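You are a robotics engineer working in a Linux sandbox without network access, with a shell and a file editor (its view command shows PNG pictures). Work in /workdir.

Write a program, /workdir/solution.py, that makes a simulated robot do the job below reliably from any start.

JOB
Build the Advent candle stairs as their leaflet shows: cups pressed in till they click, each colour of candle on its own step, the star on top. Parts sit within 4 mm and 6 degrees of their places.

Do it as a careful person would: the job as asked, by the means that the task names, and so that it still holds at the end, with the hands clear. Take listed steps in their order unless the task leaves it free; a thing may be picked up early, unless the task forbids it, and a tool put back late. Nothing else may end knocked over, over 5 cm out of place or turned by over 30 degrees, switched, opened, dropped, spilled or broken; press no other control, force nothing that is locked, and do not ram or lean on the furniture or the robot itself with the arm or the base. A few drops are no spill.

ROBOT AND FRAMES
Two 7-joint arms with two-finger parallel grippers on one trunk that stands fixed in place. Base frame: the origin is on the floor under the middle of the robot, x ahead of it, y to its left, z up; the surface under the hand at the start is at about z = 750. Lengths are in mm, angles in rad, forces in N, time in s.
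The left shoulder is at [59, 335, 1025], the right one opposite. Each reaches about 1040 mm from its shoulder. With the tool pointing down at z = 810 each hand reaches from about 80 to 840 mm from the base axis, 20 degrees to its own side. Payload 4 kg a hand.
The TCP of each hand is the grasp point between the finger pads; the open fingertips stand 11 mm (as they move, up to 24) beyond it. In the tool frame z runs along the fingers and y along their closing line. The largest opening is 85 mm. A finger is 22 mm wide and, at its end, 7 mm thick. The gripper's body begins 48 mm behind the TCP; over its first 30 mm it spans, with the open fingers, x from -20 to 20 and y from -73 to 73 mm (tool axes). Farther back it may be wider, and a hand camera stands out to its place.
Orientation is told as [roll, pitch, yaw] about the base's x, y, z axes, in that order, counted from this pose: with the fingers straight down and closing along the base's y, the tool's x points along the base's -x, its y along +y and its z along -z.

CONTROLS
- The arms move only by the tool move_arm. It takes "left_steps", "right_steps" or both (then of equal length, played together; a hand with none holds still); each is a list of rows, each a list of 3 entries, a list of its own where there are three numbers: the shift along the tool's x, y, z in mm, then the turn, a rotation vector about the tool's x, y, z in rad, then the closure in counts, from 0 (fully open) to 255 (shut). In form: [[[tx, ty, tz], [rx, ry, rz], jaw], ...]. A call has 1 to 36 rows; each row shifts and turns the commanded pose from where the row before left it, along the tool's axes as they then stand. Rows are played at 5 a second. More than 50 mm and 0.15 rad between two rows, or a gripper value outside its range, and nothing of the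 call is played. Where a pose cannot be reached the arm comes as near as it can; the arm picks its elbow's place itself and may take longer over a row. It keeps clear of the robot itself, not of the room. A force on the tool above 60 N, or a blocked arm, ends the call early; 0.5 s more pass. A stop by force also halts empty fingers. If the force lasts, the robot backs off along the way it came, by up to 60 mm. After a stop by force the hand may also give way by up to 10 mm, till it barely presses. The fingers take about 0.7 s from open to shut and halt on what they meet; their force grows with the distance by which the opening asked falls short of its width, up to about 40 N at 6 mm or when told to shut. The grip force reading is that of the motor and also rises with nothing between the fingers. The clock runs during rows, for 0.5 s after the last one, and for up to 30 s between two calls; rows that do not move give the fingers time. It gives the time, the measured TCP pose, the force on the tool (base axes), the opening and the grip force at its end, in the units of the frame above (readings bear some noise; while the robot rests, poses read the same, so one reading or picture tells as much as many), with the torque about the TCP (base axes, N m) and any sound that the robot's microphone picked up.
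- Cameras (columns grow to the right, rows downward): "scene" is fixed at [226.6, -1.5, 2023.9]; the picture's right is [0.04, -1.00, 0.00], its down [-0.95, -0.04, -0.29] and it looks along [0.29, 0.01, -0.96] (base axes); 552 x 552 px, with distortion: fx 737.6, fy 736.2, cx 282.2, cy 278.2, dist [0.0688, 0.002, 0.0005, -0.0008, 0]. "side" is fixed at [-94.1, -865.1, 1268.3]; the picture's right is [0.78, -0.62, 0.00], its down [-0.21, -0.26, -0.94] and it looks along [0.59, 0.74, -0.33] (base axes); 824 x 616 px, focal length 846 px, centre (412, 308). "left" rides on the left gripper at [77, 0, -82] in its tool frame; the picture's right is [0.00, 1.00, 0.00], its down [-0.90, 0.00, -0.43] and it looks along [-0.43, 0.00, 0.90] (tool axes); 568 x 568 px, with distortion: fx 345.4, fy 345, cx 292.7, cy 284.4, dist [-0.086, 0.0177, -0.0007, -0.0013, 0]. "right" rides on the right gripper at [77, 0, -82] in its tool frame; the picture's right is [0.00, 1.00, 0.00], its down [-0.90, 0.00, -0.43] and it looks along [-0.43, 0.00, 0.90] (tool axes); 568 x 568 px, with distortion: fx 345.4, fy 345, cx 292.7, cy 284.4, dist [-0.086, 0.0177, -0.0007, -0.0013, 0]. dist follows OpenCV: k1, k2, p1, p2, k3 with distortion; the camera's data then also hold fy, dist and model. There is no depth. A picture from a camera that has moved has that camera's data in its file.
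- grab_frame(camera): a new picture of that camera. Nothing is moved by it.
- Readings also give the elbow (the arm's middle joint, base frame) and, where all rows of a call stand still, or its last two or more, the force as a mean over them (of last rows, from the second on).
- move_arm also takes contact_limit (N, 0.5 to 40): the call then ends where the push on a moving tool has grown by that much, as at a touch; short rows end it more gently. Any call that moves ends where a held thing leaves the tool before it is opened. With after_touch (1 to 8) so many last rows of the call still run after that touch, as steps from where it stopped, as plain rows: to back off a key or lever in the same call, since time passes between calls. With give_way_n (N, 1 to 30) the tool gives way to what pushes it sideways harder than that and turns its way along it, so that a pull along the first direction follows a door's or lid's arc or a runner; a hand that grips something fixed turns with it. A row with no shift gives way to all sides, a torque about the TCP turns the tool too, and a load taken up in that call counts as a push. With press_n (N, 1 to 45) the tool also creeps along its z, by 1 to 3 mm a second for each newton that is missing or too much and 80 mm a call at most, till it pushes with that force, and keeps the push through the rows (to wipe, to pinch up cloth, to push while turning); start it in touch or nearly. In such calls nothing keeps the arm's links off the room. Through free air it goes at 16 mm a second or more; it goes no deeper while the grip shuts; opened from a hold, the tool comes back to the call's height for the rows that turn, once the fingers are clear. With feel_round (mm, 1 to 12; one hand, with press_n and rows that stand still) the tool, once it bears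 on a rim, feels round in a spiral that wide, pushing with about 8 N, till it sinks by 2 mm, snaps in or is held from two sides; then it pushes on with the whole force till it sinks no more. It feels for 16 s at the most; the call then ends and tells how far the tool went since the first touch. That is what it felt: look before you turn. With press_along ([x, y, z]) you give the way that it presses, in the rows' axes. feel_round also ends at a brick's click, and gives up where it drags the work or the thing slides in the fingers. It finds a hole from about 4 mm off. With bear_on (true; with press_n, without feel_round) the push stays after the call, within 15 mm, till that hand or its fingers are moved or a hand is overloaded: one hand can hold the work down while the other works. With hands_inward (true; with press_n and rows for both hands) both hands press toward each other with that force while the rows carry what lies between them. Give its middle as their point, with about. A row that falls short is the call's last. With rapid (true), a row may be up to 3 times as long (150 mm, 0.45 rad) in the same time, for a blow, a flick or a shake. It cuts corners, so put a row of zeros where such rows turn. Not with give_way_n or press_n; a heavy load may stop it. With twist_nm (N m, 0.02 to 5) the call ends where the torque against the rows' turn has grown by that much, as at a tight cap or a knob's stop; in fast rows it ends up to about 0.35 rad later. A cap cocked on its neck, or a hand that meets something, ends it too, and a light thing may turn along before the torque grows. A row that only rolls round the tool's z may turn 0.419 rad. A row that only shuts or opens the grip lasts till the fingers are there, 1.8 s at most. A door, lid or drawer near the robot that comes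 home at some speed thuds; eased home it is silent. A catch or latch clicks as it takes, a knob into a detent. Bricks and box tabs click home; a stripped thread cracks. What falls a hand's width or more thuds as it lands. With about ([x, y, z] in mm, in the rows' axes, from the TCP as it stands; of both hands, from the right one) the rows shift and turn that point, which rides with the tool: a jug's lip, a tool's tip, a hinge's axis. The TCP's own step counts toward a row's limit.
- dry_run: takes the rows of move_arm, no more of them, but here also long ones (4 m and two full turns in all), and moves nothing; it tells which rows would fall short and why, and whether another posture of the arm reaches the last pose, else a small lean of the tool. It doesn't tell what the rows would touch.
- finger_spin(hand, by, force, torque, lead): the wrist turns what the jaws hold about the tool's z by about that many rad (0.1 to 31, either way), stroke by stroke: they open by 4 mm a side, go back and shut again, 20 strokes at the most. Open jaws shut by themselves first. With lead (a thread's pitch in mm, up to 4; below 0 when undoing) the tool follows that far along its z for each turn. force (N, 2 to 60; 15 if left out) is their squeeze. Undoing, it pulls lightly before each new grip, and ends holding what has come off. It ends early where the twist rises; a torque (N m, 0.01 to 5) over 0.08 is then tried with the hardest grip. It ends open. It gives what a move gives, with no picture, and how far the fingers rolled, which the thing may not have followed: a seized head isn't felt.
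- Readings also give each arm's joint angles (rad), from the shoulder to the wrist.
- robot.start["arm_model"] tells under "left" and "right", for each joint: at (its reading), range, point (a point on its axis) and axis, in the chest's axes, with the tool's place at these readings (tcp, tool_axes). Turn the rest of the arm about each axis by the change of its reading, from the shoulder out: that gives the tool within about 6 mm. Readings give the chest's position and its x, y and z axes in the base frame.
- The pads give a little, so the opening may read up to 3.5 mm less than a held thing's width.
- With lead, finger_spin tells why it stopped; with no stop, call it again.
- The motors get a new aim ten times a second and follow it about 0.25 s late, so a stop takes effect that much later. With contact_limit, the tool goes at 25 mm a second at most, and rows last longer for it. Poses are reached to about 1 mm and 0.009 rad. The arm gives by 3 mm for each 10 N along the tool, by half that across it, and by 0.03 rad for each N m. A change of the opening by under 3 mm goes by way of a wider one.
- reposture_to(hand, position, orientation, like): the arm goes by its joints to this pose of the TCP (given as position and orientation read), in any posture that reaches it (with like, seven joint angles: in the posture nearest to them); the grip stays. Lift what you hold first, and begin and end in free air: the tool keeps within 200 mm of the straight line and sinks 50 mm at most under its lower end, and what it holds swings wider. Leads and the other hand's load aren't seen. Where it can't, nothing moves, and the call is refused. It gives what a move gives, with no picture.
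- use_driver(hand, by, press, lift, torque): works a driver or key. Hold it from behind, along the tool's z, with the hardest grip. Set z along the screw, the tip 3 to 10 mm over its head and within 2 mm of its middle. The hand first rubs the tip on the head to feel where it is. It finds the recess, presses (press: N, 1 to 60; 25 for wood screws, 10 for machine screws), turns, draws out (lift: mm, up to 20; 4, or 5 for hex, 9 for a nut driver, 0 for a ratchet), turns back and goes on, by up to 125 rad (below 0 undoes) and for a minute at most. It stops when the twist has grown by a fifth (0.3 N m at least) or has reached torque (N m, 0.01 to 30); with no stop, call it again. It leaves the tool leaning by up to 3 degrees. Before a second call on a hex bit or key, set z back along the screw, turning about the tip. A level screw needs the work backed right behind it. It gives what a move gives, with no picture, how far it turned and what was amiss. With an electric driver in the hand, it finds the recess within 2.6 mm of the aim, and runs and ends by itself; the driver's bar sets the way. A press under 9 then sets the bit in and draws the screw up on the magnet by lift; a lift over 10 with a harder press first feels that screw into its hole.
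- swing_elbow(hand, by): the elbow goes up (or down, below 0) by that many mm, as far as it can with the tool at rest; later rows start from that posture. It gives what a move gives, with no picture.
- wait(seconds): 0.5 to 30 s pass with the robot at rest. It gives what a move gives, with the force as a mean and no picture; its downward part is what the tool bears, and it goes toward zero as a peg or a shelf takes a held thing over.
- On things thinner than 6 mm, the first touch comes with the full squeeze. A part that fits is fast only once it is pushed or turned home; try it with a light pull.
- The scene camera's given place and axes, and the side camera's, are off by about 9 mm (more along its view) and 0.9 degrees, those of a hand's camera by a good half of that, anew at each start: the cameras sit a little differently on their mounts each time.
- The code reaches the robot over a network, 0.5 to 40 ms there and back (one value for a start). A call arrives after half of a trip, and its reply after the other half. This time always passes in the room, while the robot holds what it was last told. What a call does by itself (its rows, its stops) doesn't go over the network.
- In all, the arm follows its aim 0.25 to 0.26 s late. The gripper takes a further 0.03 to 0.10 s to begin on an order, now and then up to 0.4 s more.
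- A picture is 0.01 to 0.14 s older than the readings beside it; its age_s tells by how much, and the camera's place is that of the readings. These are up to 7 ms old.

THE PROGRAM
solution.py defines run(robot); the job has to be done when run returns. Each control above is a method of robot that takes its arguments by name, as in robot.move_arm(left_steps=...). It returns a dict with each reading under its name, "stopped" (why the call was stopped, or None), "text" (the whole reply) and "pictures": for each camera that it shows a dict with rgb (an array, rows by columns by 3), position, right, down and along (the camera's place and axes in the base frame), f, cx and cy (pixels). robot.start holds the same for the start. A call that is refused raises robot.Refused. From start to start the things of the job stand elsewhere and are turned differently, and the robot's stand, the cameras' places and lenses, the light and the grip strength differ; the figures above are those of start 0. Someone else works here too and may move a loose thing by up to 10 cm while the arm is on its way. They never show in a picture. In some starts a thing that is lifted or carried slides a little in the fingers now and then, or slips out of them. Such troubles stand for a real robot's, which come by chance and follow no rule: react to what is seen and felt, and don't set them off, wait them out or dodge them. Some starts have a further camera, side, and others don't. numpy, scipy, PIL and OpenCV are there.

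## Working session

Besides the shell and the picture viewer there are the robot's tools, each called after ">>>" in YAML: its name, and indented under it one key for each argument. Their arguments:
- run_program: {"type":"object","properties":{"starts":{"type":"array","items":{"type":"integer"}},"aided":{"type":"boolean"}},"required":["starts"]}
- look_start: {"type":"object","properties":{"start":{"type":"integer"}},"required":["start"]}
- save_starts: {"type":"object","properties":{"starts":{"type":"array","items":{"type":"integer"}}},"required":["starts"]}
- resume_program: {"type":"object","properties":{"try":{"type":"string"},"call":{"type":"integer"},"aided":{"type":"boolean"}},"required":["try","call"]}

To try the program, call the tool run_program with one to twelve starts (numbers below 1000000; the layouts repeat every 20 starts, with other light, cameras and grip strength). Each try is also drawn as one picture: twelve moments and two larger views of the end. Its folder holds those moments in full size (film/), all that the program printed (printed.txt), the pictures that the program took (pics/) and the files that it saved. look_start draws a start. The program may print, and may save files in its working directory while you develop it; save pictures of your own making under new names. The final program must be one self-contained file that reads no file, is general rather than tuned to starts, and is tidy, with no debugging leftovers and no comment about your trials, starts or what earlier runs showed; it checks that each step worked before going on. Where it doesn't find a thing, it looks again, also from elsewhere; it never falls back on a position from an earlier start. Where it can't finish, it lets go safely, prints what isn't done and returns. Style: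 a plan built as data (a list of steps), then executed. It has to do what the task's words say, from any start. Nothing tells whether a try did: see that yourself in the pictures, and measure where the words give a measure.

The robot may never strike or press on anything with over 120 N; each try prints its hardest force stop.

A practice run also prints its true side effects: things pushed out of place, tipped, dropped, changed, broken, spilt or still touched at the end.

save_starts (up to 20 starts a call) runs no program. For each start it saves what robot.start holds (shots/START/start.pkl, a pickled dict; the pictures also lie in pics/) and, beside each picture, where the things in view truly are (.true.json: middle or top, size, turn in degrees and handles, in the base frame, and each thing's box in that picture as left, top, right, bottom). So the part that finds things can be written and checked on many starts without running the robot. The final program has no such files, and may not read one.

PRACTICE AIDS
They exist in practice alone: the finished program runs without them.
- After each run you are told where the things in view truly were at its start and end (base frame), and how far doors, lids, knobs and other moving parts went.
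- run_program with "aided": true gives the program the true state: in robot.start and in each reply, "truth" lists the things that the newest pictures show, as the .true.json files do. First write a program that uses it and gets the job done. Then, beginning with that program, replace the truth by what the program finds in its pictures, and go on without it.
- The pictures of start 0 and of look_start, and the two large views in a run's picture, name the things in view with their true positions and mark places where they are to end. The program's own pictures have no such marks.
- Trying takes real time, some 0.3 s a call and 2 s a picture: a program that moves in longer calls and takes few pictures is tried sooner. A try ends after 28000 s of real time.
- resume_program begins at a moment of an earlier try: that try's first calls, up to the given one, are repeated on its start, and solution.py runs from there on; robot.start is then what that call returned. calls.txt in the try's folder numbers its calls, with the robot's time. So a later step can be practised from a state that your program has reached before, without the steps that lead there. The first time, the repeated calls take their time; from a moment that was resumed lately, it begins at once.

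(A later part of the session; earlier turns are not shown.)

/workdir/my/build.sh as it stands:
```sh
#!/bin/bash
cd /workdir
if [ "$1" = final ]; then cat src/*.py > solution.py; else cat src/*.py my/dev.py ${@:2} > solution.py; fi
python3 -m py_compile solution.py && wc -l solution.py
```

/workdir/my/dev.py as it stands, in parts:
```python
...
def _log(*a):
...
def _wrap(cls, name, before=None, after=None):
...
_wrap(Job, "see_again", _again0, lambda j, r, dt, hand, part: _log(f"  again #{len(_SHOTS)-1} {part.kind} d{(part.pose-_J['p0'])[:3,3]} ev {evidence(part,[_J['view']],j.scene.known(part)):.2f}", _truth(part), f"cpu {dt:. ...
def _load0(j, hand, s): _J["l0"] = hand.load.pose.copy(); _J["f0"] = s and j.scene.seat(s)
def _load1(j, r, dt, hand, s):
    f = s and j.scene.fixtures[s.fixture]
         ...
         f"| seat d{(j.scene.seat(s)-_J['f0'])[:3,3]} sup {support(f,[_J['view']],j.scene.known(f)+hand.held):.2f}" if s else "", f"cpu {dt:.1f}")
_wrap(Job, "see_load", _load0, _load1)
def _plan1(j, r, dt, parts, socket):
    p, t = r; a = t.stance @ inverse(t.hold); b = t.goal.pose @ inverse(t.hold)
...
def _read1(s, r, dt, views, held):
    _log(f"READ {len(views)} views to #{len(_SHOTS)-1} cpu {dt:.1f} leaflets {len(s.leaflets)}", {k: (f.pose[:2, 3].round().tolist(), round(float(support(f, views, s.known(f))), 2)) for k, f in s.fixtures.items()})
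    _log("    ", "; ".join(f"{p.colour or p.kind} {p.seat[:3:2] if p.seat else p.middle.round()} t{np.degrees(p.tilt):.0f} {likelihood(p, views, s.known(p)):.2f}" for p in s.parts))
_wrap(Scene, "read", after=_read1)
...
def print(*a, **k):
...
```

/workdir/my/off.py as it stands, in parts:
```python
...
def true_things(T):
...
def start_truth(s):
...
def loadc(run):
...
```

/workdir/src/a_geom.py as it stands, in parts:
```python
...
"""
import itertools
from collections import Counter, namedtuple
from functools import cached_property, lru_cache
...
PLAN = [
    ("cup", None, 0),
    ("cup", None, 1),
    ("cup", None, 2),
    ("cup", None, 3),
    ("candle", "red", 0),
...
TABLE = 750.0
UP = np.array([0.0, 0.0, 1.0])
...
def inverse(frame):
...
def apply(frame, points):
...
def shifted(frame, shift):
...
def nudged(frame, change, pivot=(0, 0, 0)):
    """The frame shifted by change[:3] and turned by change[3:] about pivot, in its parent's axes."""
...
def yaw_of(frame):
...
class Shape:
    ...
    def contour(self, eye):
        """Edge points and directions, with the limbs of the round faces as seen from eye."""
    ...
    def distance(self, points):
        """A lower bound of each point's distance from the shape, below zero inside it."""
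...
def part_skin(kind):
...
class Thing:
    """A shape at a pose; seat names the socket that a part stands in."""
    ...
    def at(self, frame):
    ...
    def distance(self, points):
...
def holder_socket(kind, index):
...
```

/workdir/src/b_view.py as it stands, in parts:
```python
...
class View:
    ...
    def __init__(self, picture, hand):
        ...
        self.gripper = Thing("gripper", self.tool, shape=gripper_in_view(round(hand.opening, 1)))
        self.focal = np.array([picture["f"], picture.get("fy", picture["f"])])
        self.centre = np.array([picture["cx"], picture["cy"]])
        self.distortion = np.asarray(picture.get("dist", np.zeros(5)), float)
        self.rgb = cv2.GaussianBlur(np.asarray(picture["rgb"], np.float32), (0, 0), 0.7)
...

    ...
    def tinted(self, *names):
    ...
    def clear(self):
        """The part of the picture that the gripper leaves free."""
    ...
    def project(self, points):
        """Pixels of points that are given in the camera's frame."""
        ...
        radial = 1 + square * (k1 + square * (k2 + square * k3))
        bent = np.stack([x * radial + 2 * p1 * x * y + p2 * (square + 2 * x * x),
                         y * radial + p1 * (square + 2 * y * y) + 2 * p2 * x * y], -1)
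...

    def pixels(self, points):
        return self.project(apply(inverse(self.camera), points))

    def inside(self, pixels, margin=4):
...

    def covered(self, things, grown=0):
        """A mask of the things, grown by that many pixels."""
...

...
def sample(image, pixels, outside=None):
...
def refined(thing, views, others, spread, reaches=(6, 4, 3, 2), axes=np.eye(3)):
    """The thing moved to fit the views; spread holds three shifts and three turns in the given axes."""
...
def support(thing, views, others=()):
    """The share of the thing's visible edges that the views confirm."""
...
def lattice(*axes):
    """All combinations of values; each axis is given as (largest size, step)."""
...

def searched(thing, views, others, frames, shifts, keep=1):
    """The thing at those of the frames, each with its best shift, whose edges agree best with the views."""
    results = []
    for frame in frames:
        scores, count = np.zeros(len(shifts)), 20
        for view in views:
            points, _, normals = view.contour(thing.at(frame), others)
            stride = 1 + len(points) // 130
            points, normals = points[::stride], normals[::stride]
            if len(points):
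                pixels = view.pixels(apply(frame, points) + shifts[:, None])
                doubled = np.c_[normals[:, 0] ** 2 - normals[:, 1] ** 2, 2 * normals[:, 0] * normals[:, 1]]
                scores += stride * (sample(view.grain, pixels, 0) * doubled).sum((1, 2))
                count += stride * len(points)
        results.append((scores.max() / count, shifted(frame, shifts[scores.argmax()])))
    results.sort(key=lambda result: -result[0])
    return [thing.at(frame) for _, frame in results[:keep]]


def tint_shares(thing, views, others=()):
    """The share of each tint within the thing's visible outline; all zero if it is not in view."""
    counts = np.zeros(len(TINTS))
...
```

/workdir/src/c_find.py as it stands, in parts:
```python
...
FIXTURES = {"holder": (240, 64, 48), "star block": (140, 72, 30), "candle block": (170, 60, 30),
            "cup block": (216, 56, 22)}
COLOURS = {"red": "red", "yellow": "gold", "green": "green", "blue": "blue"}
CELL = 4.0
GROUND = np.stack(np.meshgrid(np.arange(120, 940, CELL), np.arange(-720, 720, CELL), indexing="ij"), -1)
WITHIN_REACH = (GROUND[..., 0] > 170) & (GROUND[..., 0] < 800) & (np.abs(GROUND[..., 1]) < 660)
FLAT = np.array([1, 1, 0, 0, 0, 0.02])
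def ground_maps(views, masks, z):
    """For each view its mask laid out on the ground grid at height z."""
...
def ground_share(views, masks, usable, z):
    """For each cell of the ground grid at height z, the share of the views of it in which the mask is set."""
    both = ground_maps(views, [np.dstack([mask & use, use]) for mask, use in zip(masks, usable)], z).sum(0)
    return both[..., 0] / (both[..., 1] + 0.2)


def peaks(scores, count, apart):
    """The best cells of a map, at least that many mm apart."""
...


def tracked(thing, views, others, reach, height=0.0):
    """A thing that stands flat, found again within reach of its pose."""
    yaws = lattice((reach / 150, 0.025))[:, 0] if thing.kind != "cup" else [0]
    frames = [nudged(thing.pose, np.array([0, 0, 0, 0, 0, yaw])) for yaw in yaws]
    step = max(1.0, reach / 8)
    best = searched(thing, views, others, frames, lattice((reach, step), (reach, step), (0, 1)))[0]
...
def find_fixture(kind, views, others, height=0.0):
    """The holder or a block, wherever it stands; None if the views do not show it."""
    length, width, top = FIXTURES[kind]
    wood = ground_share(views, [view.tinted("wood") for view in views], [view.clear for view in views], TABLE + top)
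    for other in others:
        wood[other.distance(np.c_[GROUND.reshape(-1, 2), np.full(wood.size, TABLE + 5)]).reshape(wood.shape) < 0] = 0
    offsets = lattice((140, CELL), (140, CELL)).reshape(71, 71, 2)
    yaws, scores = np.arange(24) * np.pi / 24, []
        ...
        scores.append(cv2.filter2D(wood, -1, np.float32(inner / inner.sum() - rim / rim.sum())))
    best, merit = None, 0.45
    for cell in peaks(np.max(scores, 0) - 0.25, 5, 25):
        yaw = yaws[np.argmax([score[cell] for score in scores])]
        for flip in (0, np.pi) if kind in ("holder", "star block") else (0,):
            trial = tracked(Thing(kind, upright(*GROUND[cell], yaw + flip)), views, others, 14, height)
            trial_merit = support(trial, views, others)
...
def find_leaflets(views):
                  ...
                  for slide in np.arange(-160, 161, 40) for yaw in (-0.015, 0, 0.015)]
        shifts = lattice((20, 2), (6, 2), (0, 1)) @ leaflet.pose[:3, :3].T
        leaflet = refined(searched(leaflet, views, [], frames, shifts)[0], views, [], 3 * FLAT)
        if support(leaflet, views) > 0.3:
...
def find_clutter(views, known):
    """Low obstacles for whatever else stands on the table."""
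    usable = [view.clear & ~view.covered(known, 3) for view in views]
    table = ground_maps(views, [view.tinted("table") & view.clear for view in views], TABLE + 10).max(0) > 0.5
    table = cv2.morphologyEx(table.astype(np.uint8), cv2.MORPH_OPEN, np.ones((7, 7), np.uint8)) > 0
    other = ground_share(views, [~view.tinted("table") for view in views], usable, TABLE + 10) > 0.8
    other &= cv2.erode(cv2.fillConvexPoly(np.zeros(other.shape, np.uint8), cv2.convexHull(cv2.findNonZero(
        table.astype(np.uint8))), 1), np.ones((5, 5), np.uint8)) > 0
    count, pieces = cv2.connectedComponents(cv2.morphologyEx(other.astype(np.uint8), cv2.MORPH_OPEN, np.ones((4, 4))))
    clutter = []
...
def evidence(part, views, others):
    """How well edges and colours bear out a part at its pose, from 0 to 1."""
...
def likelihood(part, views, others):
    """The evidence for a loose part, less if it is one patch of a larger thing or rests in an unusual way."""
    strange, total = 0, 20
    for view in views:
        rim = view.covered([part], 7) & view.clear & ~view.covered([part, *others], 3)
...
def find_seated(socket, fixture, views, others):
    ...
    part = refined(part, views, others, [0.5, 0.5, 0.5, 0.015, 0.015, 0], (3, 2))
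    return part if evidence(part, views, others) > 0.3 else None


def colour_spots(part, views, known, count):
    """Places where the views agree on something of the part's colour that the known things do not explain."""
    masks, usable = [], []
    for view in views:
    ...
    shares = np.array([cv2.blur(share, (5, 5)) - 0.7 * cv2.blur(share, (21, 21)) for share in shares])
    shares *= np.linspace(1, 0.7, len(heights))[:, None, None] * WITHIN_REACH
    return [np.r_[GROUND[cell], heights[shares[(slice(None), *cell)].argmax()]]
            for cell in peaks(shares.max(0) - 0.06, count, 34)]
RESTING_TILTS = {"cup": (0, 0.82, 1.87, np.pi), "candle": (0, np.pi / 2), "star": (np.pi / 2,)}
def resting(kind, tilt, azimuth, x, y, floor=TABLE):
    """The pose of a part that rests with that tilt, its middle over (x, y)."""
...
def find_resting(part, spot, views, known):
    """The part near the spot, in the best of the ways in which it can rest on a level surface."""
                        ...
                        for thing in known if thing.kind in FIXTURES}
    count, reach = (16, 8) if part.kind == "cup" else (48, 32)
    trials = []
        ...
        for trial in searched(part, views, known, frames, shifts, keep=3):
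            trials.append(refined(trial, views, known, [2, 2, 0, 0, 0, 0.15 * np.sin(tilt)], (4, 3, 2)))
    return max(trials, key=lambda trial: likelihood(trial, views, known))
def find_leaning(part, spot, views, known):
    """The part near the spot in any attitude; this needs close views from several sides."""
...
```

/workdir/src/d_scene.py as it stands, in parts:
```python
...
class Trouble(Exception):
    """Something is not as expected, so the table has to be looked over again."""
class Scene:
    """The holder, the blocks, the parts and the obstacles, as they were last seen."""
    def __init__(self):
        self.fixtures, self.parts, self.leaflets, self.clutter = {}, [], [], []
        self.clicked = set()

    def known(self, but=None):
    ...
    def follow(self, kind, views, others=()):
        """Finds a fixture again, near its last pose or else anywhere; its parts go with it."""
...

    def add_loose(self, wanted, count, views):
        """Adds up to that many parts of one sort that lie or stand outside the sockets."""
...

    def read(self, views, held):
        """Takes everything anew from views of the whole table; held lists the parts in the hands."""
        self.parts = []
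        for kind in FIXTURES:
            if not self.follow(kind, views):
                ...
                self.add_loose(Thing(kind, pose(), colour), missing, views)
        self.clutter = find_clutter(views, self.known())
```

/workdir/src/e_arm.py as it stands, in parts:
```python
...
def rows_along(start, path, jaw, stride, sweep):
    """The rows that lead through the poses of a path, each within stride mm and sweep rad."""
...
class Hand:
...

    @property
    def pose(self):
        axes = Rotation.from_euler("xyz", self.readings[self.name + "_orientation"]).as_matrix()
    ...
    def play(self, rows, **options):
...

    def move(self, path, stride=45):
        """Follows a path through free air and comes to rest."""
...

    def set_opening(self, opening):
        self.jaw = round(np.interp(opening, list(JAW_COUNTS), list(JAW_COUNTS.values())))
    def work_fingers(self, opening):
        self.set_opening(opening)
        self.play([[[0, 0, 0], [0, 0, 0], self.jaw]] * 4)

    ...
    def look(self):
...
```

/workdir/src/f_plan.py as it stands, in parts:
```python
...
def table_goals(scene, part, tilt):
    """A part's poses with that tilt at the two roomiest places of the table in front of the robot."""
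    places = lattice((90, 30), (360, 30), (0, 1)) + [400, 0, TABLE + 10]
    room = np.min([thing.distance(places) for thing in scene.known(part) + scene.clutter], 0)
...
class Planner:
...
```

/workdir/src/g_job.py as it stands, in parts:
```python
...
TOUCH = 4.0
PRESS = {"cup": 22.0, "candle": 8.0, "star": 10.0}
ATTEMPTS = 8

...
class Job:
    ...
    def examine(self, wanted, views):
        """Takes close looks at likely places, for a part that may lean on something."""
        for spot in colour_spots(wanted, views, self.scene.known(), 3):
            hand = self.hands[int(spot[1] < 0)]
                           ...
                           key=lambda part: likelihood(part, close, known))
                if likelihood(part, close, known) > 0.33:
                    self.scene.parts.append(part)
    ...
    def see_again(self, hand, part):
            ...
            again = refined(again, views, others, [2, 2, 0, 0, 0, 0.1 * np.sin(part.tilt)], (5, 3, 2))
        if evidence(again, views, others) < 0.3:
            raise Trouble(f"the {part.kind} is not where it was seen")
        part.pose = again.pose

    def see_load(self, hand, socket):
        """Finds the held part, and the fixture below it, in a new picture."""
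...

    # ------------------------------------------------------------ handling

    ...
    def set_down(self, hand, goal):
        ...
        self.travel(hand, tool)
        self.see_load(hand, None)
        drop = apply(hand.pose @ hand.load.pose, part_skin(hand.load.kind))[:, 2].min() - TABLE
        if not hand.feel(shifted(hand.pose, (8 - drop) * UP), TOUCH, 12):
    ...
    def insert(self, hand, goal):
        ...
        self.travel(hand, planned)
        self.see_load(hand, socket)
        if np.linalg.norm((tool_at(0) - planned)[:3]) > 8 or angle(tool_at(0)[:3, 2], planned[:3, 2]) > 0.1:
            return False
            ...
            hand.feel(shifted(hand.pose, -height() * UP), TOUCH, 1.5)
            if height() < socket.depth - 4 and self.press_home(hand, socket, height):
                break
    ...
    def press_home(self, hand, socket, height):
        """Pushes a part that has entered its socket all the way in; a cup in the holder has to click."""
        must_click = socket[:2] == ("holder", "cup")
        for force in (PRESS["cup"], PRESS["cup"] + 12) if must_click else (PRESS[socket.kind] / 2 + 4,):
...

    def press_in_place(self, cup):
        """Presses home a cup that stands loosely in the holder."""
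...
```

```bash
cd /workdir; cat > my/ed.py <<'E'
def edit(path, *pairs):
    p='/workdir/'+path; s=open(p).read()
    for old,new in pairs:
        if isinstance(old,tuple):
            a=s.index(old[0]); b=s.index(old[1],a) if old[1] else len(s); s=s[:a]+new+s[b:]
        else:
            assert s.count(old)==1,(s.count(old),old); s=s.replace(old,new)
    open(p,'w').write(s)
E
python3 - <<'E'
exec(open('/workdir/my/ed.py').read())
edit('src/a_geom.py',("import itertools\n","import copy\nimport itertools\n"))
edit('src/b_view.py',
(("def searched(","def tint_shares"),'''def searched(thing, views, others, frames, shifts, keep=1):
    """The thing at those of the frames, each with its best shift (in its own axes), that suit the views best."""
    results = []
    for frame in frames:
        scores, count = np.zeros(len(shifts)), 20
        for view in views:
            points, _, normals = view.contour(thing.at(frame), others)
            stride = 1 + len(points) // 130
            points, normals = points[::stride], normals[::stride]
            if len(points):
                local = inverse(view.camera) @ frame
                pixels = view.project(np.float32(apply(local, points)) + np.float32(shifts @ local[:3, :3].T)[:, None])
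                doubled = np.c_[normals[:, 0] ** 2 - normals[:, 1] ** 2, 2 * normals[:, 0] * normals[:, 1]]
                scores += stride * (sample(view.grain, pixels, 0).reshape(len(shifts), -1) @ doubled.ravel())
                count += stride * len(points)
        results.append((scores.max() / count, frame @ pose(shifts[scores.argmax()])))
    results.sort(key=lambda result: -result[0])
    return [thing.at(frame) for _, frame in results[:keep]]


'''),
("        self.distortion = np.asarray(picture.get(\"dist\", np.zeros(5)), float)","        self.distortion = [float(value) for value in picture.get(\"dist\", np.zeros(5))]"),
(("        bent = np.stack(","    def pixels"),'''        (fx, fy), (cx, cy) = self.focal, self.centre
        return np.stack([cx + fx * (x * radial + 2 * p1 * x * y + p2 * (square + 2 * x * x)),
                         cy + fy * (y * radial + p1 * (square + 2 * y * y) + 2 * p2 * x * y)], -1)

'''),
('''np.array([picture["f"], picture.get("fy", picture["f"])])''','''float(picture["f"]), float(picture.get("fy", picture["f"]))'''),
('''np.array([picture["cx"], picture["cy"]])''','''float(picture["cx"]), float(picture["cy"])'''),
('''    @property
    def camera(self):''','''    def in_tool_frame(self):
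        """The same picture for things that ride with the tool."""
        twin = copy.copy(self)
        twin.given, twin.tool, twin.gripper = inverse(self.tool) @ self.given, pose(), self.gripper.at(pose())
        return twin

    @property
    def camera(self):'''),
('''    def covered(self, things, grown=0):''','''    def shows(self, point):
        pixel = self.pixels(point)
        return self.inside(pixel) and self.clear[int(pixel[1]), int(pixel[0])]

    def covered(self, things, grown=0):'''),
)
edit('src/c_find.py',
("WITHIN_REACH = (GROUND[..., 0] > 170) & (GROUND[..., 0] < 800) & (np.abs(GROUND[..., 1]) < 660)","WITHIN_REACH = (GROUND[..., 0] < 800) & (np.abs(GROUND[..., 1]) < 660)"),
("def peaks(",'''def table_area(views):
    """For each cell of the ground grid, how far it lies inside the table's edge; zero outside."""
    table = ground_maps(views, [view.tinted("table") & view.clear for view in views], TABLE).max(0) > 0.5
    table = cv2.morphologyEx(table.astype(np.uint8), cv2.MORPH_OPEN, np.ones((5, 5), np.uint8))
    if table.any():
        cv2.fillConvexPoly(table, cv2.convexHull(cv2.findNonZero(table)), 1)
    return CELL * cv2.distanceTransform(np.pad(table, 1), cv2.DIST_L2, 3)[1:-1, 1:-1]


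def peaks('''),
('''    wood = ground_share(views, [view.tinted("wood") for view in views], [view.clear for view in views], TABLE + top)
''','''    masks = [view.tinted("wood") / 2 + ~view.tinted("table") / 2 for view in views]
    wood = ground_share(views, masks, [view.clear for view in views], TABLE + top) * (table_area(views) > 0)
'''),
("np.dstack([mask & use, use])","np.dstack([mask * use, use])"),
("peaks(np.max(scores, 0) - 0.25, 5, 25)","peaks(np.max(scores, 0) - 0.25, 10, 30)"),
("        shifts = lattice((20, 2), (6, 2), (0, 1)) @ leaflet.pose[:3, :3].T\n        leaflet = refined(searched(leaflet, views, [], frames, shifts)[0], views, [], 3 * FLAT)",
 "        leaflet = refined(searched(leaflet, views, [], frames, lattice((20, 2), (6, 2), (0, 1)))[0], views, [], 3 * FLAT)"),
(('''    table = ground_maps(views, [view.tinted("table") & view.clear for view in views], TABLE + 10)''',"    count, pieces"),
'''    other = ground_share(views, [~view.tinted("table") for view in views], usable, TABLE + 10) > 0.8
    other &= table_area(views) > 15
'''),
("* WITHIN_REACH\n","* (WITHIN_REACH & (table_area(views) > 5))\n"),
('''    strange, total = 0, 20
''','''    surface = apply(part.pose, part_skin(part.kind))
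    if not part.seat and any(other.distance(surface).min() < -3 for other in others):
        return 0.0
    strange, total = 0, 20
'''),
("return part if evidence(part, views, others) > 0.3 else None","return part if evidence(part, views, others) > CONVINCING else None"),
("CELL = 4.0\n","CONVINCING = 0.4\nCELL = 4.0\n"),
(("    count, reach = (16, 8)","            trials.append("),'''    count, along = {"cup": (16, 8), "candle": (64, 40), "star": (40, 22)}[part.kind]
    nearest = sorted((view for view in views if view.shows(spot)), key=lambda view: np.linalg.norm(view.tool[:3, 3] - spot))
    trials = []
    for floor, tilt in itertools.product(floors, RESTING_TILTS[part.kind]):
        azimuths = np.arange(count if np.sin(tilt) > 0.1 else 1) * 2 * np.pi / count
        frames = [resting(part.kind, tilt, azimuth, *spot[:2], floor) for azimuth in azimuths]
        shifts = lattice((along, 2), (8, 2), (0, 1)) @ frames[0][:3, :3]
        for trial in searched(part, nearest[:3], known, frames, shifts, keep=3):
'''),
)
edit('src/d_scene.py',
("        self.clicked = set()\n","        self.clicked, self.refuted, self.area = set(), [], None\n"),
(("    def add_loose","    def read"),'''    def credit(self, part, views):
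        """The likelihood of a loose part, less for each time that a close look found none there."""
        doubts = sum(np.linalg.norm(place - part.middle) < 15 for place in self.refuted)
        return likelihood(part, views, self.known(part)) - 0.1 * doubts

    def add_loose(self, wanted, count, views):
        """Adds up to that many parts of one sort that lie or stand outside the sockets."""
        known = self.known()
        trials = [find_resting(wanted, spot, views, known) for spot in colour_spots(wanted, views, known, count + 4)]
        for part in sorted(trials, key=lambda part: -self.credit(part, views)):
            if count and self.credit(part, views) > CONVINCING:
                self.parts.append(part)
                count -= 1

'''),
("        self.parts = []\n        for kind in FIXTURES:","        self.parts, self.area = [], table_area(views)\n        for kind in FIXTURES:"),
)
edit('src/f_plan.py',
(("    places = lattice((90, 30)","    room ="),'''    usable = (scene.area > 70) & (np.abs(GROUND[..., 0] - 420) < 130) & (np.abs(GROUND[..., 1]) < 380)
    places = GROUND[::5, ::5][usable[::5, ::5]]
    places = np.c_[places, np.full(len(places), TABLE + 10)]
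'''))
edit('src/e_arm.py',
(("    def move(","    def set_opening"),'''    def rest(self, count):
        return [[[0, 0, 0], [0, 0, 0], self.jaw]] * count

    def move(self, path, stride=45):
        """Follows a path through free air and comes to rest."""
        rows = rows_along(self.pose, path, self.jaw, stride, 0.14) + self.rest(4 if stride > 20 else 1)
        if self.play(rows) or np.linalg.norm((self.pose - path[-1])[:3, 3]) > 12:
            raise Trouble(f"the {self.name} hand did not get where it was sent")

    def feel(self, goal, force, stride):
        """Moves to the goal unless it meets that force, and ends without pressing; tells whether it met it."""
        met = self.play(rows_along(self.pose, [goal], self.jaw, stride, 0.05) + self.rest(1), contact_limit=force)
        if not met and self.pose[2, 3] > goal[2, 3] + 3:
            self.play(rows_along(goal, [shifted(goal, (self.pose - goal)[2, 3] * UP)], self.jaw, 5, 0.05))
        return met

    def settle(self, goal, point):
        """Corrects a pose that is nearly reached, above all at one point of the tool."""
        self.move([goal], 10)
        for _ in range(3):
            error = apply(goal, point) - apply(self.pose, point)
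            if np.linalg.norm(error * [1, 1, 0.5]) < 0.6:
                break
            self.move([shifted(self.pose, 0.6 * error)], 10)

'''),
("self.play([[[0, 0, 0], [0, 0, 0], self.jaw]] * 4)","self.play(self.rest(4))"),
)
edit('src/g_job.py',
('PRESS = {"cup": 22.0, "candle": 8.0, "star": 10.0}\n','CLICK_FORCES = (16.0, 28.0, 38.0)\n'),
("if likelihood(part, close, known) > 0.33:","if self.scene.credit(part, close) > CONVINCING:"),
('''        if evidence(again, views, others) < 0.3:
            raise''','''        if (evidence if part.seat else likelihood)(again, views, others) < CONVINCING - 0.05:
            scene.refuted.append(part.middle)
            raise'''),
(("    def see_load(","    # ------------------------------------------------------------ handling"),'''    def see_load(self, hand, socket, adjust=True):
        """Checks the held part and the fixture below it in a new picture; tells whether the part is clear."""
        view = hand.look()
        views = [view.in_tool_frame()]
        kept = refined(hand.load, views, [], [0.5, 0.4, 0.6, 0.008, 0.012, 0.004], (3, 2))
        down = -UP @ (hand.pose @ hand.load.pose)[:3, :3]
        slid = searched(hand.load, views, [], [hand.load.pose], np.arange(-8, 26, 0.4)[:, None] * down)[0]
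        slid = refined(slid, views, [], [0.8, 0.4, 1.5, 0.008, 0.025, 0.004], (4, 3, 2))
        if np.linalg.norm(slid.middle - kept.middle) > 1.5 and support(slid, views) > support(kept, views) + 0.06:
            hand.load = kept = slid
        elif adjust:
            hand.load = kept
        if socket and not self.scene.follow(socket.fixture, [view], hand.held):
            raise Trouble(f"the {socket.fixture} is no longer there")
        return support(kept, views) > CONVINCING

    def measure_load(self, hand):
        """Finds a part that may have swivelled in the fingers, from pictures against several backgrounds."""
        start, views = hand.pose, []
        for shift in ((0, 0, 0), (-45, 0, 0), (-90, 0, 0)):
            self.travel(hand, shifted(start, shift))
            views.append(hand.look().in_tool_frame())
        load, pinch = hand.load, (0, 0, hand.grip.height)
        frames = [nudged(load.pose, np.r_[0, 0, 0, 0, swivel, 0], pinch) for swivel in lattice((1.0, 0.05))[:, 0]]
        shifts = (lattice((12, 1.5), (0, 1), (20, 1.5)) + [0, 0, 8]) @ load.pose[:3, :3]
        trials = [refined(trial, views, [], [3, 0.5, 3, 0.02, 0.08, 0.02], (5, 3, 2, 2))
                  for trial in searched(load, views, [], frames, shifts, keep=5)]
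        best = max(trials, key=lambda trial: support(trial, views))
        if support(best, views) > support(load, views) + 0.08:
            hand.load = best

'''),
("        self.see_load(hand, None)\n","        self.see_load(hand, None, False)\n"),
('''        self.see_load(hand, socket)
        if np.linalg.norm((tool_at(0) - planned)''','''        if not self.see_load(hand, socket):
            self.measure_load(hand)
            self.travel(hand, planned)
        if np.linalg.norm((tool_at(0) - planned)'''),
("            self.see_load(hand, socket)\n            hand.settle","            self.see_load(hand, socket, False)\n            hand.settle"),
("if height() < socket.depth - 4 and","if height() < socket.depth - 2.5 and"),
(("        must_click = socket","    def press_in_place"),'''        def push(force):
            return hand.feel(shifted(hand.pose, -(max(height(), 0) + 4 + 0.8 * force) * UP), force, 1.5)

        if socket[:2] != ("holder", "cup"):
            return push(2 * TOUCH) and abs(height()) < 3
        for force in CLICK_FORCES:
            if not hand.heard_click:
                push(force)
        if hand.heard_click:
            self.scene.clicked.add(socket)
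        return hand.heard_click

'''),
)
edit('my/dev.py',
("def _load0(j, hand, s):","def _load0(j, hand, s, a=True):"),("def _load1(j, r, dt, hand, s):","def _load1(j, r, dt, hand, s, a=True):"),
('_wrap(Job, "see_load", _load0, _load1)','_wrap(Job, "see_load", _load0, _load1)\n_wrap(Job, "measure_load", lambda j,h: _load0(j,h,None), lambda j,r,dt,h: (_log("MEASURE"),_load1(j,r,dt,h,None)))'),
("likelihood(p, views, s.known(p))","(evidence if p.seat else likelihood)(p, views, s.known(p))"))
E
cat > my/t.py <<'E'
exec(open('my/off.py').read())
hands,V=loadc('005_start20')
T=true_things(start_truth(0))
def show(sc,S): print('  ',list(sc.fixtures),len(sc.leaflets),len(sc.clutter),[(p.colour or p.kind,p.seat and p.seat.index,round(p.tilt,1),round(float(likelihood(p,S,sc.known(p))),2)) for p in sc.parts])
for S in (V[:6],V[81:87]):
    t0=time.time(); sc=Scene(); sc.read(S,[]); print(time.time()-t0); show(sc,S)
w=Thing('candle',pose(),'yellow'); sp=colour_spots(w,S,sc.known(),3); print(sp)
t0=time.time(); p=find_leaning(w,sp[0],S,sc.known()); print(p.middle,np.degrees(p.tilt),likelihood(p,S,sc.known()),evidence(p,S,sc.known()),time.time()-t0)
print([(t['centre'],t['tilt']) for t in S[1].truth if 'advent' in t['name']])
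E
python3 my/t.py
```

```text
23.723573684692383
   ['holder', 'star block', 'candle block', 'cup block'] 3 16 [('yellow', 0, 0.0, 0.71), ('star', 0, 0.0, 0.64), ('blue', 0, 0.0, 0.73), ('red', 1, 0.0, 0.7), ('green', 2, 0.0, 0.72), ('cup', None, 0.0, 0.63), ('cup', None, 0.0, 0.63), ('cup', None, 0.0, 0.6), ('cup', None, 0.0, 0.59)]
46.55841422080994
   ['star block', 'candle block', 'cup block'] 3 21 []
[array([ 600., -448.,  760.]), array([604.,  52., 774.]), array([620., -48., 788.])]
[ 616.61 -454.7   745.21] 36.248275620296525 0.27871642495984306 0.4410906969034063 4.006162881851196
[([606.0, 49.0, 828.0], 0), ([617.0, 14.0, 836.0], 17), ([611.0, -47.0, 852.0], 0), ([613.0, -95.0, 864.0], 0)]
```

```bash
cd /workdir; cat > my/t2.py <<'E'
exec(open('my/off.py').read())
import cProfile,pstats
hands,V=loadc('005_start20')
T=true_things(start_truth(0)); h=[t for t in T if t.kind=='holder'][0]
S=V[81:87]
print(support(tracked(h,S,[],8),S),h.pose[:3,3],yaw_of(h.pose))
t_=tracked
def tracked(th,views,o,r,hh=0):
    x=t_(th,views,o,r,hh); print(th.pose[:2,3],round(yaw_of(th.pose),2),x.pose[:2,3],round(support(x,views,o),2)); return x
find_fixture('holder',S,[])
tracked=t_
sc=Scene(); cProfile.run('sc.read(V[:6],[])','/tmp/p'); pstats.Stats('/tmp/p').sort_stats('cumtime').print_stats(22)
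E
python3 my/t2.py | cut -c1-150 | grep -v "^$" | head -60; nproc; uptime
```

```text
0.5506028513909601 [611. -47. 750.] -1.5184364492350666
[452. -28.] 1.57 [454.84 -17.8 ] 0.19
[452. -28.] -1.57 [454.86 -42.23] 0.19
[452. -60.] 1.57 [454.79 -66.44] 0.14
[452. -60.] -1.57 [454.88 -46.01] 0.16
[452.   4.] 1.57 [454.84 -10.27] 0.16
[452.   4.] -1.57 [454.97   6.82] 0.15
[452. -92.] 1.57 [454.74 -77.44] 0.12
[452. -92.] -1.57 [455.72 -99.33] 0.13
[452.  36.] 1.57 [455.28  39.7 ] 0.15
[452.  36.] -1.57 [454.99  20.81] 0.12
[524. 572.] 3.01 [534.65 577.  ] 0.13
[524. 572.] -0.13 [537.78 579.16] 0.16
[584. -52.] 1.57 [596.47 -48.17] 0.22
[584. -52.] -1.57 [599.3 -47.9] 0.3
[440. 664.] 1.57 [442.29 679.04] 0.21
[440. 664.] -1.57 [442.38 651.17] 0.23
[492. 672.] 0.0 [486.   672.16] 0.16
[492. 672.] 3.14 [497.4  679.41] 0.1
[524. 672.] 0.0 [537.78 682.37] 0.15
[524. 672.] 3.14 [539.37 684.86] 0.11
Mon Dec 21 17:15:34 2026    /tmp/p
         7298831 function calls (7298406 primitive calls) in 24.641 seconds
   Ordered by: cumulative time
   List reduced from 331 to 22 due to restriction <22>
   ncalls  tottime  percall  cumtime  percall filename:lineno(function)
        1    0.000    0.000   24.641   24.641 {built-in method builtins.exec}
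        1    0.000    0.000   24.641   24.641 <string>:1(<module>)
        1    0.000    0.000   24.641   24.641 /workdir/src/d_scene.py:84(read)
     4778    0.466    0.000   13.099    0.003 /workdir/src/b_view.py:119(contour)
        1    0.000    0.000   13.095   13.095 /workdir/src/d_scene.py:75(add_loose)
        8    0.004    0.001   11.810    1.476 /workdir/src/c_find.py:190(find_resting)
        4    0.000    0.000    8.532    2.133 /workdir/src/d_scene.py:46(follow)
        4    0.048    0.012    8.532    2.133 /workdir/src/c_find.py:55(find_fixture)
       57    0.544    0.010    7.594    0.133 /workdir/src/b_view.py:241(searched)
      109    0.004    0.000    6.794    0.062 /workdir/src/b_view.py:208(refined)
      109    0.129    0.001    6.767    0.062 /workdir/src/b_view.py:178(fit_edges)
  683/574    0.001    0.000    6.226    0.011 {built-in method builtins.max}
    12020    3.551    0.000    5.679    0.000 /workdir/src/a_geom.py:173(hides)
       76    0.073    0.001    5.437    0.072 /workdir/src/c_find.py:136(likelihood)
       22    0.001    0.000    5.153    0.234 /workdir/src/c_find.py:46(tracked)
       64    0.000    0.000    4.557    0.071 /workdir/src/c_find.py:204(<lambda>)
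    39285    2.119    0.000    3.138    0.000 /workdir/src/b_view.py:87(project)
       96    0.002    0.000    3.137    0.033 /workdir/src/c_find.py:129(evidence)
   357109    2.965    0.000    2.965    0.000 {method 'reduce' of 'numpy.ufunc' objects}
     2196    0.273    0.000    2.898    0.001 /workdir/src/b_view.py:108(covered)
    37940    0.326    0.000    2.646    0.000 /workdir/src/b_view.py:160(may_cover)
      121    0.009    0.000    2.427    0.020 /workdir/src/b_view.py:224(support)
2
 17:15:34 up  1:24,  0 users,  load average: 0.83, 0.42, 0.31
```

```bash
cd /workdir; python3 - <<'E'
exec(open('/workdir/my/ed.py').read())
edit('src/c_find.py',
("    yaws = lattice((reach / 150, 0.025))[:, 0] if thing.kind != \"cup\" else [0]\n","    yaws = lattice((min(reach / 100, 0.13), 0.025))[:, 0]\n"),
("step = max(1.0, reach / 8)","step = np.clip(reach / 8, 1, 2)"),
("best, merit = None, 0.45","best, merit = None, 0.42"),
("peaks(np.max(scores, 0) - 0.25, 10, 30)","peaks(np.max(scores, 0) - 0.25, 8, 50)"),
("views, others, 14, height)","views, others, 30, height)"),
)
E
sed -i 's/for S in (V\[:6\],V\[81:87\]):/for S in (V[81:87],):/; s/^t0=time.time(); p=find_leaning(w,sp\[0\]/for s in sp: t0=time.time(); p=find_leaning(w,s/' my/t.py; python3 my/t.py; my/build.sh dev
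```

```text
38.33492398262024
   ['holder', 'star block', 'candle block', 'cup block'] 3 16 [('cup', 0, 0.0, 0.57), ('cup', 1, 0.0, 0.39), ('cup', 2, 0.0, 0.61), ('cup', 3, 0.0, 0.53), ('red', 0, 0.0, 0.68), ('green', 2, 0.0, 0.69), ('blue', 3, 0.0, 0.73), ('star', 4, 0.0, 0.64)]
[array([ 600., -448.,  760.]), array([700., 404., 774.]), array([592., 428., 760.])]
[ 616.61 -454.7   745.21] 36.248275620296525 0.27871642495984306 0.4410906969034063 5.5314860343933105
[672.54 389.82 786.74] 49.46430301010906 0.2499212757028636 0.3801082342686471 5.545516490936279
[576.37 406.49 765.07] 58.12599177895032 0.19354389108441142 0.3140020609703932 5.4316089153289795
[([606.0, 49.0, 828.0], 0), ([617.0, 14.0, 836.0], 17), ([611.0, -47.0, 852.0], 0), ([613.0, -95.0, 864.0], 0)]
1751 solution.py
```

```bash
cd /workdir; python3 - <<'E'
exec(open('/workdir/my/ed.py').read())
edit('src/c_find.py',
('''def colour_spots(part, views, known, count):
    """Places where the views agree on something of the part's colour that the known things do not explain."""
''','''def footprint(things):
    """The cells of the ground grid that the things stand on."""
    cells = np.c_[GROUND.reshape(-1, 2), np.full(GROUND.size // 2, TABLE + 5)]
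    inside = np.zeros(len(cells), bool)
    for thing in things:
        near = np.linalg.norm(cells - thing.middle, axis=1) < thing.shape.radius
        inside[near] |= thing.distance(cells[near]) < 0
    return inside.reshape(GROUND.shape[:2])


def colour_spots(part, views, known, area, count):
    """Places in the area where the views agree on something of the part's colour that no known thing explains."""
'''),
("* (WITHIN_REACH & (table_area(views) > 5))","* area"),
("WITHIN_REACH = (GROUND[..., 0] < 800) & (np.abs(GROUND[..., 1]) < 660)\n",""),
(("    for other in others:\n        wood[","    offsets ="),"    wood[footprint(others)] = 0\n"),
)
s=open('src/c_find.py').read()
a=s.index("def footprint"); b=s.index("def colour_spots"); f=s[a:b]; s=s[:a]+s[b:]; s=s.replace("def peaks(",f+"def peaks("); open('src/c_find.py','w').write(s)
edit('src/d_scene.py',
("        self.clicked, self.refuted, self.area = set(), [], None\n","        self.clicked, self.refuted = set(), []\n        self.area, self.background = None, footprint([])\n"),
("    def add_loose(",'''    def spots(self, wanted, views, count):
        """Likely places of a loose part: on the table, within reach, and not on the other things there."""
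        area = (self.area > 5) & (GROUND[..., 0] < 800) & (np.abs(GROUND[..., 1]) < 660) & ~self.background
        return colour_spots(wanted, views, self.known(), area, count)

    def add_loose('''),
('''        known = self.known()
        trials = [find_resting(wanted, spot, views, known) for spot in colour_spots(wanted, views, known, count + 4)]
''','''        trials = [find_resting(wanted, spot, views, self.known()) for spot in self.spots(wanted, views, count + 3)]
'''),
('''        self.clutter = find_clutter(views, self.known())
''','''        self.clutter = find_clutter(views, self.known())
        if len(self.parts + held) == len(PLAN):
            self.background = cv2.dilate(np.uint8(footprint(self.clutter)), np.ones((5, 5), np.uint8)) > 0
'''))
edit('src/g_job.py',("colour_spots(wanted, views, self.scene.known(), 3)","self.scene.spots(wanted, views, 3)"))
E
cat > my/t.py <<'E'
exec(open('my/off.py').read())
hands,V=loadc('005_start20')
def show(sc,S): print('  ',list(sc.fixtures),len(sc.leaflets),len(sc.clutter),[(p.colour or p.kind,p.seat and p.seat.index,round(p.tilt,1),round(float(likelihood(p,S,sc.known(p))),2)) for p in sc.parts])
sc=Scene()
for S in (V[:6],V[81:87]):
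    t0=time.time(); sc.clicked=set(holder_socket('cup',i) for i in range(4)) if sc.parts else set(); sc.read(S,[]); print(time.time()-t0); show(sc,S)
w=Thing('candle',pose(),'yellow'); sp=sc.spots(w,S,3); print(sp)
for s in sp: t0=time.time(); p=find_leaning(w,s,S,sc.known()); print(p.middle,np.degrees(p.tilt),likelihood(p,S,sc.known()),evidence(p,S,sc.known()),time.time()-t0)
E
python3 my/t.py; my/build.sh dev
```

```text
30.380489587783813
   ['holder', 'star block', 'candle block', 'cup block'] 3 16 [('yellow', 0, 0.0, 0.71), ('star', 0, 0.0, 0.64), ('blue', 0, 0.0, 0.73), ('red', 1, 0.0, 0.7), ('green', 2, 0.0, 0.72), ('cup', None, 0.0, 0.63), ('cup', None, 0.0, 0.63), ('cup', None, 0.0, 0.6), ('cup', None, 0.0, 0.59)]
13.401211738586426
   ['holder', 'star block', 'candle block', 'cup block'] 3 16 [('cup', 0, 0.0, 0.56), ('cup', 1, 0.0, 0.37), ('cup', 2, 0.0, 0.59), ('cup', 3, 0.0, 0.51), ('red', 0, 0.0, 0.68), ('green', 2, 0.0, 0.69), ('blue', 3, 0.0, 0.72), ('star', 4, 0.0, 0.64)]
[array([ 632., -288.,  760.]), array([ 616., -240.,  774.]), array([620.,  20., 816.])]
[ 611.62 -286.39  775.39] 89.8635357095742 0.0 0.6648048365034104 4.2265379428863525
[ 634.12 -241.63  775.62] 83.91394295209443 0.0 0.3089393222632227 4.955103397369385
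[617.14  14.29 837.51] 17.389118511036333 0.6331458797770732 0.6429018305800163 9.912179470062256
1766 solution.py
```

>>> run_program:
  starts: [31,32,33,38]
  aided: true

```text
start 31: the program ran to its end; ended at 578 s after 310 calls; force stops 0; side effects: none; picture: runs/007_start31/film.png
truly, at the start (base frame, mm): stepped holder middle [542.0, -15.0, 786.0], turned 105.0 degrees; advent candle middle [435.0, 221.0, 808.0], turned 77.0 degrees; advent candle middle [467.0, -247.0, 808.0], turned 105.0 degrees; advent candle middle [382.0, 233.0, 808.0], turned 77.0 degrees; advent candle middle [489.0, 208.0, 808.0], turned 77.0 degrees; wooden star middle [390.0, -268.0, 808.0], turned -75.0 degrees; candle cup middle [362.0, 105.0, 766.0], turned -129.0 degrees; candle cup middle [300.0, 11.0, 768.0], turned -67.0 degrees; candle cup middle [433.0, -17.0, 768.0], turned 168.0 degrees; candle cup middle [564.0, -222.0, 768.0], turned -128.0 degrees; star block middle [429.0, -257.0, 765.0], turned -75.0 degrees; candle block middle [435.0, 221.0, 765.0], turned -103.0 degrees; mould seal middle [490.0, -440.0, 770.0], turned 90.0 degrees; seal rest middle [490.0, -440.0, 761.0], turned 90.0 degrees; candle stairs leaflet middle [781.0, -119.0, 883.0], turned -89.0 degrees; cup block middle [360.0, -30.0, 761.0], turned -90.0 degrees
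truly, at the end (base frame, mm): stepped holder middle [541.0, -15.0, 786.0], turned 104.0 degrees; advent candle middle [566.0, -108.0, 828.0], turned 44.0 degrees; advent candle middle [553.0, -61.0, 840.0], turned 104.0 degrees; advent candle middle [541.0, -15.0, 852.0], turned 75.0 degrees; advent candle middle [529.0, 31.0, 864.0], turned 75.0 degrees; wooden star middle [517.0, 78.0, 850.0], turned -76.0 degrees; candle cup middle [529.0, 32.0, 816.0], turned 55.0 degrees; candle cup middle [541.0, -15.0, 804.0], turned -142.0 degrees; candle cup middle [553.0, -61.0, 792.0], turned 168.0 degrees; candle cup middle [565.0, -108.0, 780.0], turned -129.0 degrees; lower mould half middle [390.0, -480.0, 770.0], turned 90.0 degrees; red tape gun middle [458.0, 437.0, 779.0], turned 5.0 degrees; mould seal middle [490.0, -440.0, 770.0], turned 90.0 degrees; seal rest middle [490.0, -440.0, 761.0], turned 90.0 degrees; star block middle [429.0, -257.0, 765.0], turned -75.0 degrees; candle block middle [435.0, 220.0, 765.0], turned -103.0 degrees
truly, parts that move: brown carton right bottom flap turns from 90 (shut) to 0 (open) degrees: -0 at the start, -0 to -0 on the way, -0 at the end; brown carton right top flap turns from 90 (shut) to 0 (open) degrees: -0 at the start, -0 to -0 on the way, -0 at the end; brown carton right wall turns from 90 (shut) to 0 (open) degrees: 2 at the start, 2 to 2 on the way, 2 at the end
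cup on step 3: the cup is not where it was seen
The candle stairs are built.

start 32: the program ran to its end; ended at 592 s after 329 calls; force stops 0; side effects: none; picture: runs/007_start32/film.png
truly, at the start (base frame, mm): stepped holder middle [545.0, 7.0, 786.0], turned 96.0 degrees; advent candle middle [492.0, 255.0, 808.0], turned 114.0 degrees; advent candle middle [553.0, -223.0, 808.0], turned 69.0 degrees; advent candle middle [442.0, 232.0, 808.0], turned 114.0 degrees; advent candle middle [542.0, 277.0, 808.0], turned 114.0 degrees; wooden star middle [478.0, -194.0, 808.0], turned -111.0 degrees; candle cup middle [361.0, -187.0, 768.0], turned -152.0 degrees; candle cup middle [336.0, 260.0, 768.0], turned -66.0 degrees; candle cup middle [445.0, -53.0, 766.0], turned 92.0 degrees; candle cup middle [289.0, 5.0, 768.0], turned -87.0 degrees; star block middle [515.0, -208.0, 765.0], turned -111.0 degrees; cup block middle [384.0, 45.0, 761.0], turned -82.0 degrees; candle block middle [492.0, 255.0, 765.0], turned -66.0 degrees; mould seal middle [490.0, -390.0, 770.0], turned 90.0 degrees; seal rest middle [490.0, -390.0, 761.0], turned 90.0 degrees; lower mould half middle [390.0, -430.0, 770.0], turned 90.0 degrees
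truly, at the end (base frame, mm): stepped holder middle [545.0, 7.0, 786.0], turned 96.0 degrees; advent candle middle [554.0, -88.0, 828.0], turned 59.0 degrees; advent candle middle [550.0, -40.0, 840.0], turned 81.0 degrees; advent candle middle [546.0, 6.0, 852.0], turned 111.0 degrees; advent candle middle [540.0, 54.0, 864.0], turned 111.0 degrees; wooden star middle [535.0, 103.0, 850.0], turned -84.0 degrees; candle cup middle [555.0, -88.0, 780.0], turned -161.0 degrees; candle cup middle [540.0, 55.0, 816.0], turned -80.0 degrees; candle cup middle [550.0, -40.0, 792.0], turned 172.0 degrees; candle cup middle [545.0, 7.0, 804.0], turned -79.0 degrees; lower mould half middle [390.0, -430.0, 770.0], turned 90.0 degrees; mould seal middle [490.0, -390.0, 770.0], turned 90.0 degrees; red tape gun middle [459.0, 487.0, 779.0], turned 5.0 degrees; upper mould half middle [370.0, -550.0, 774.0], turned 90.0 degrees; seal rest middle [490.0, -390.0, 761.0], turned 90.0 degrees; candle block middle [492.0, 255.0, 765.0], turned -66.0 degrees
red candle on step 1: the candle does not go into the holder
The candle stairs are built.

start 33: the program ran to its end; ended at 656 s after 357 calls; force stops 0; side effects: none; picture: runs/007_start33/film.png
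truly, at the start (base frame, mm): stepped holder middle [527.0, -17.0, 786.0], turned -107.0 degrees; advent candle middle [506.0, 223.0, 808.0], turned 95.0 degrees; advent candle middle [549.0, -213.0, 808.0], turned 90.0 degrees; advent candle middle [451.0, 219.0, 808.0], turned 95.0 degrees; advent candle middle [561.0, 227.0, 808.0], turned 95.0 degrees; wooden star middle [469.0, -212.0, 808.0], turned -90.0 degrees; candle cup middle [651.0, -78.0, 768.0], turned -69.0 degrees; candle cup middle [491.0, -327.0, 768.0], turned -78.0 degrees; candle cup middle [342.0, -49.0, 766.0], turned 59.0 degrees; candle cup middle [655.0, -268.0, 768.0], turned 48.0 degrees; candle block middle [506.0, 223.0, 765.0], turned -85.0 degrees; star block middle [509.0, -213.0, 765.0], turned -90.0 degrees; mould seal middle [540.0, -440.0, 770.0], turned 90.0 degrees; red tape gun middle [508.0, 437.0, 779.0], turned 5.0 degrees; seal rest middle [540.0, -440.0, 761.0], turned 90.0 degrees; cup block middle [388.0, -48.0, 761.0], turned -101.0 degrees
truly, at the end (base frame, mm): stepped holder middle [527.0, -17.0, 786.0], turned -107.0 degrees; advent candle middle [555.0, 74.0, 828.0], turned 88.0 degrees; advent candle middle [540.0, 29.0, 840.0], turned 88.0 degrees; advent candle middle [527.0, -17.0, 852.0], turned 103.0 degrees; advent candle middle [513.0, -63.0, 864.0], turned 88.0 degrees; wooden star middle [499.0, -109.0, 850.0], turned -107.0 degrees; candle cup middle [555.0, 75.0, 780.0], turned -75.0 degrees; candle cup middle [527.0, -17.0, 804.0], turned -78.0 degrees; candle cup middle [541.0, 29.0, 792.0], turned -51.0 degrees; candle cup middle [513.0, -63.0, 816.0], turned 162.0 degrees; lower mould half middle [440.0, -480.0, 770.0], turned 90.0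 degrees; red tape gun middle [508.0, 437.0, 779.0], turned 5.0 degrees; mould seal middle [540.0, -440.0, 770.0], turned 90.0 degrees; seal rest middle [540.0, -440.0, 761.0], turned 90.0 degrees; upper mould half middle [420.0, -600.0, 774.0], turned 90.0 degrees; candle block middle [506.0, 223.0, 765.0], turned -85.0 degrees
truly, parts that move: brown carton right bottom flap turns from 90 (shut) to 0 (open) degrees: -0 at the start, -0 to -0 on the way, -0 at the end; brown carton back bottom flap turns from 90 (shut) to 0 (open) degrees: 0 at the start, 0 to 0 on the way, 0 at the end; brown carton right top flap turns from 90 (shut) to 0 (open) degrees: -0 at the start, -0 to -0 on the way, -0 at the end
cup on step 3: the cup has slipped out of the right hand
The candle stairs are built.

start 38: the program ran to its end; ended at 580 s after 321 calls; force stops 0; side effects: none; picture: runs/007_start38/film.png
truly, at the start (base frame, mm): stepped holder middle [548.0, 5.0, 786.0], turned -78.0 degrees; advent candle middle [364.0, 225.0, 808.0], turned 82.0 degrees; advent candle middle [597.0, -250.0, 808.0], turned 71.0 degrees; advent candle middle [309.0, 233.0, 808.0], turned 82.0 degrees; advent candle middle [418.0, 217.0, 808.0], turned 82.0 degrees; wooden star middle [522.0, -224.0, 808.0], turned -109.0 degrees; candle cup middle [359.0, -84.0, 766.0], turned 163.0 degrees; candle cup middle [609.0, 177.0, 768.0], turned 147.0 degrees; candle cup middle [300.0, 21.0, 768.0], turned -28.0 degrees; candle cup middle [447.0, 8.0, 768.0], turned 90.0 degrees; star block middle [560.0, -237.0, 765.0], turned -109.0 degrees; candle block middle [364.0, 225.0, 765.0], turned -98.0 degrees; mould seal middle [490.0, -390.0, 770.0],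 turned 90.0 degrees; cup block middle [364.0, 48.0, 761.0], turned -91.0 degrees; seal rest middle [490.0, -390.0, 761.0], turned 90.0 degrees; lower mould half middle [390.0, -430.0, 770.0], turned 90.0 degrees
truly, at the end (base frame, mm): stepped holder middle [549.0, 5.0, 786.0], turned -78.0 degrees; advent candle middle [529.0, 99.0, 828.0], turned 87.0 degrees; advent candle middle [538.0, 52.0, 840.0], turned 59.0 degrees; advent candle middle [549.0, 5.0, 852.0], turned 132.0 degrees; advent candle middle [559.0, -43.0, 864.0], turned 87.0 degrees; wooden star middle [569.0, -89.0, 850.0], turned -78.0 degrees; candle cup middle [559.0, -42.0, 816.0], turned -3.0 degrees; candle cup middle [528.0, 99.0, 780.0], turned 144.0 degrees; candle cup middle [538.0, 52.0, 792.0], turned -84.0 degrees; candle cup middle [549.0, 5.0, 804.0], turned 87.0 degrees; lower mould half middle [390.0, -430.0, 770.0], turned 90.0 degrees; mould seal middle [490.0, -390.0, 770.0], turned 90.0 degrees; red tape gun middle [459.0, 487.0, 779.0], turned 5.0 degrees; upper mould half middle [370.0, -550.0, 774.0], turned 90.0 degrees; seal rest middle [490.0, -390.0, 761.0], turned 90.0 degrees; candle block middle [363.0, 225.0, 765.0], turned -98.0 degrees
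cup on step 4: the cup has slipped out of the left hand
The candle stairs are built.
```

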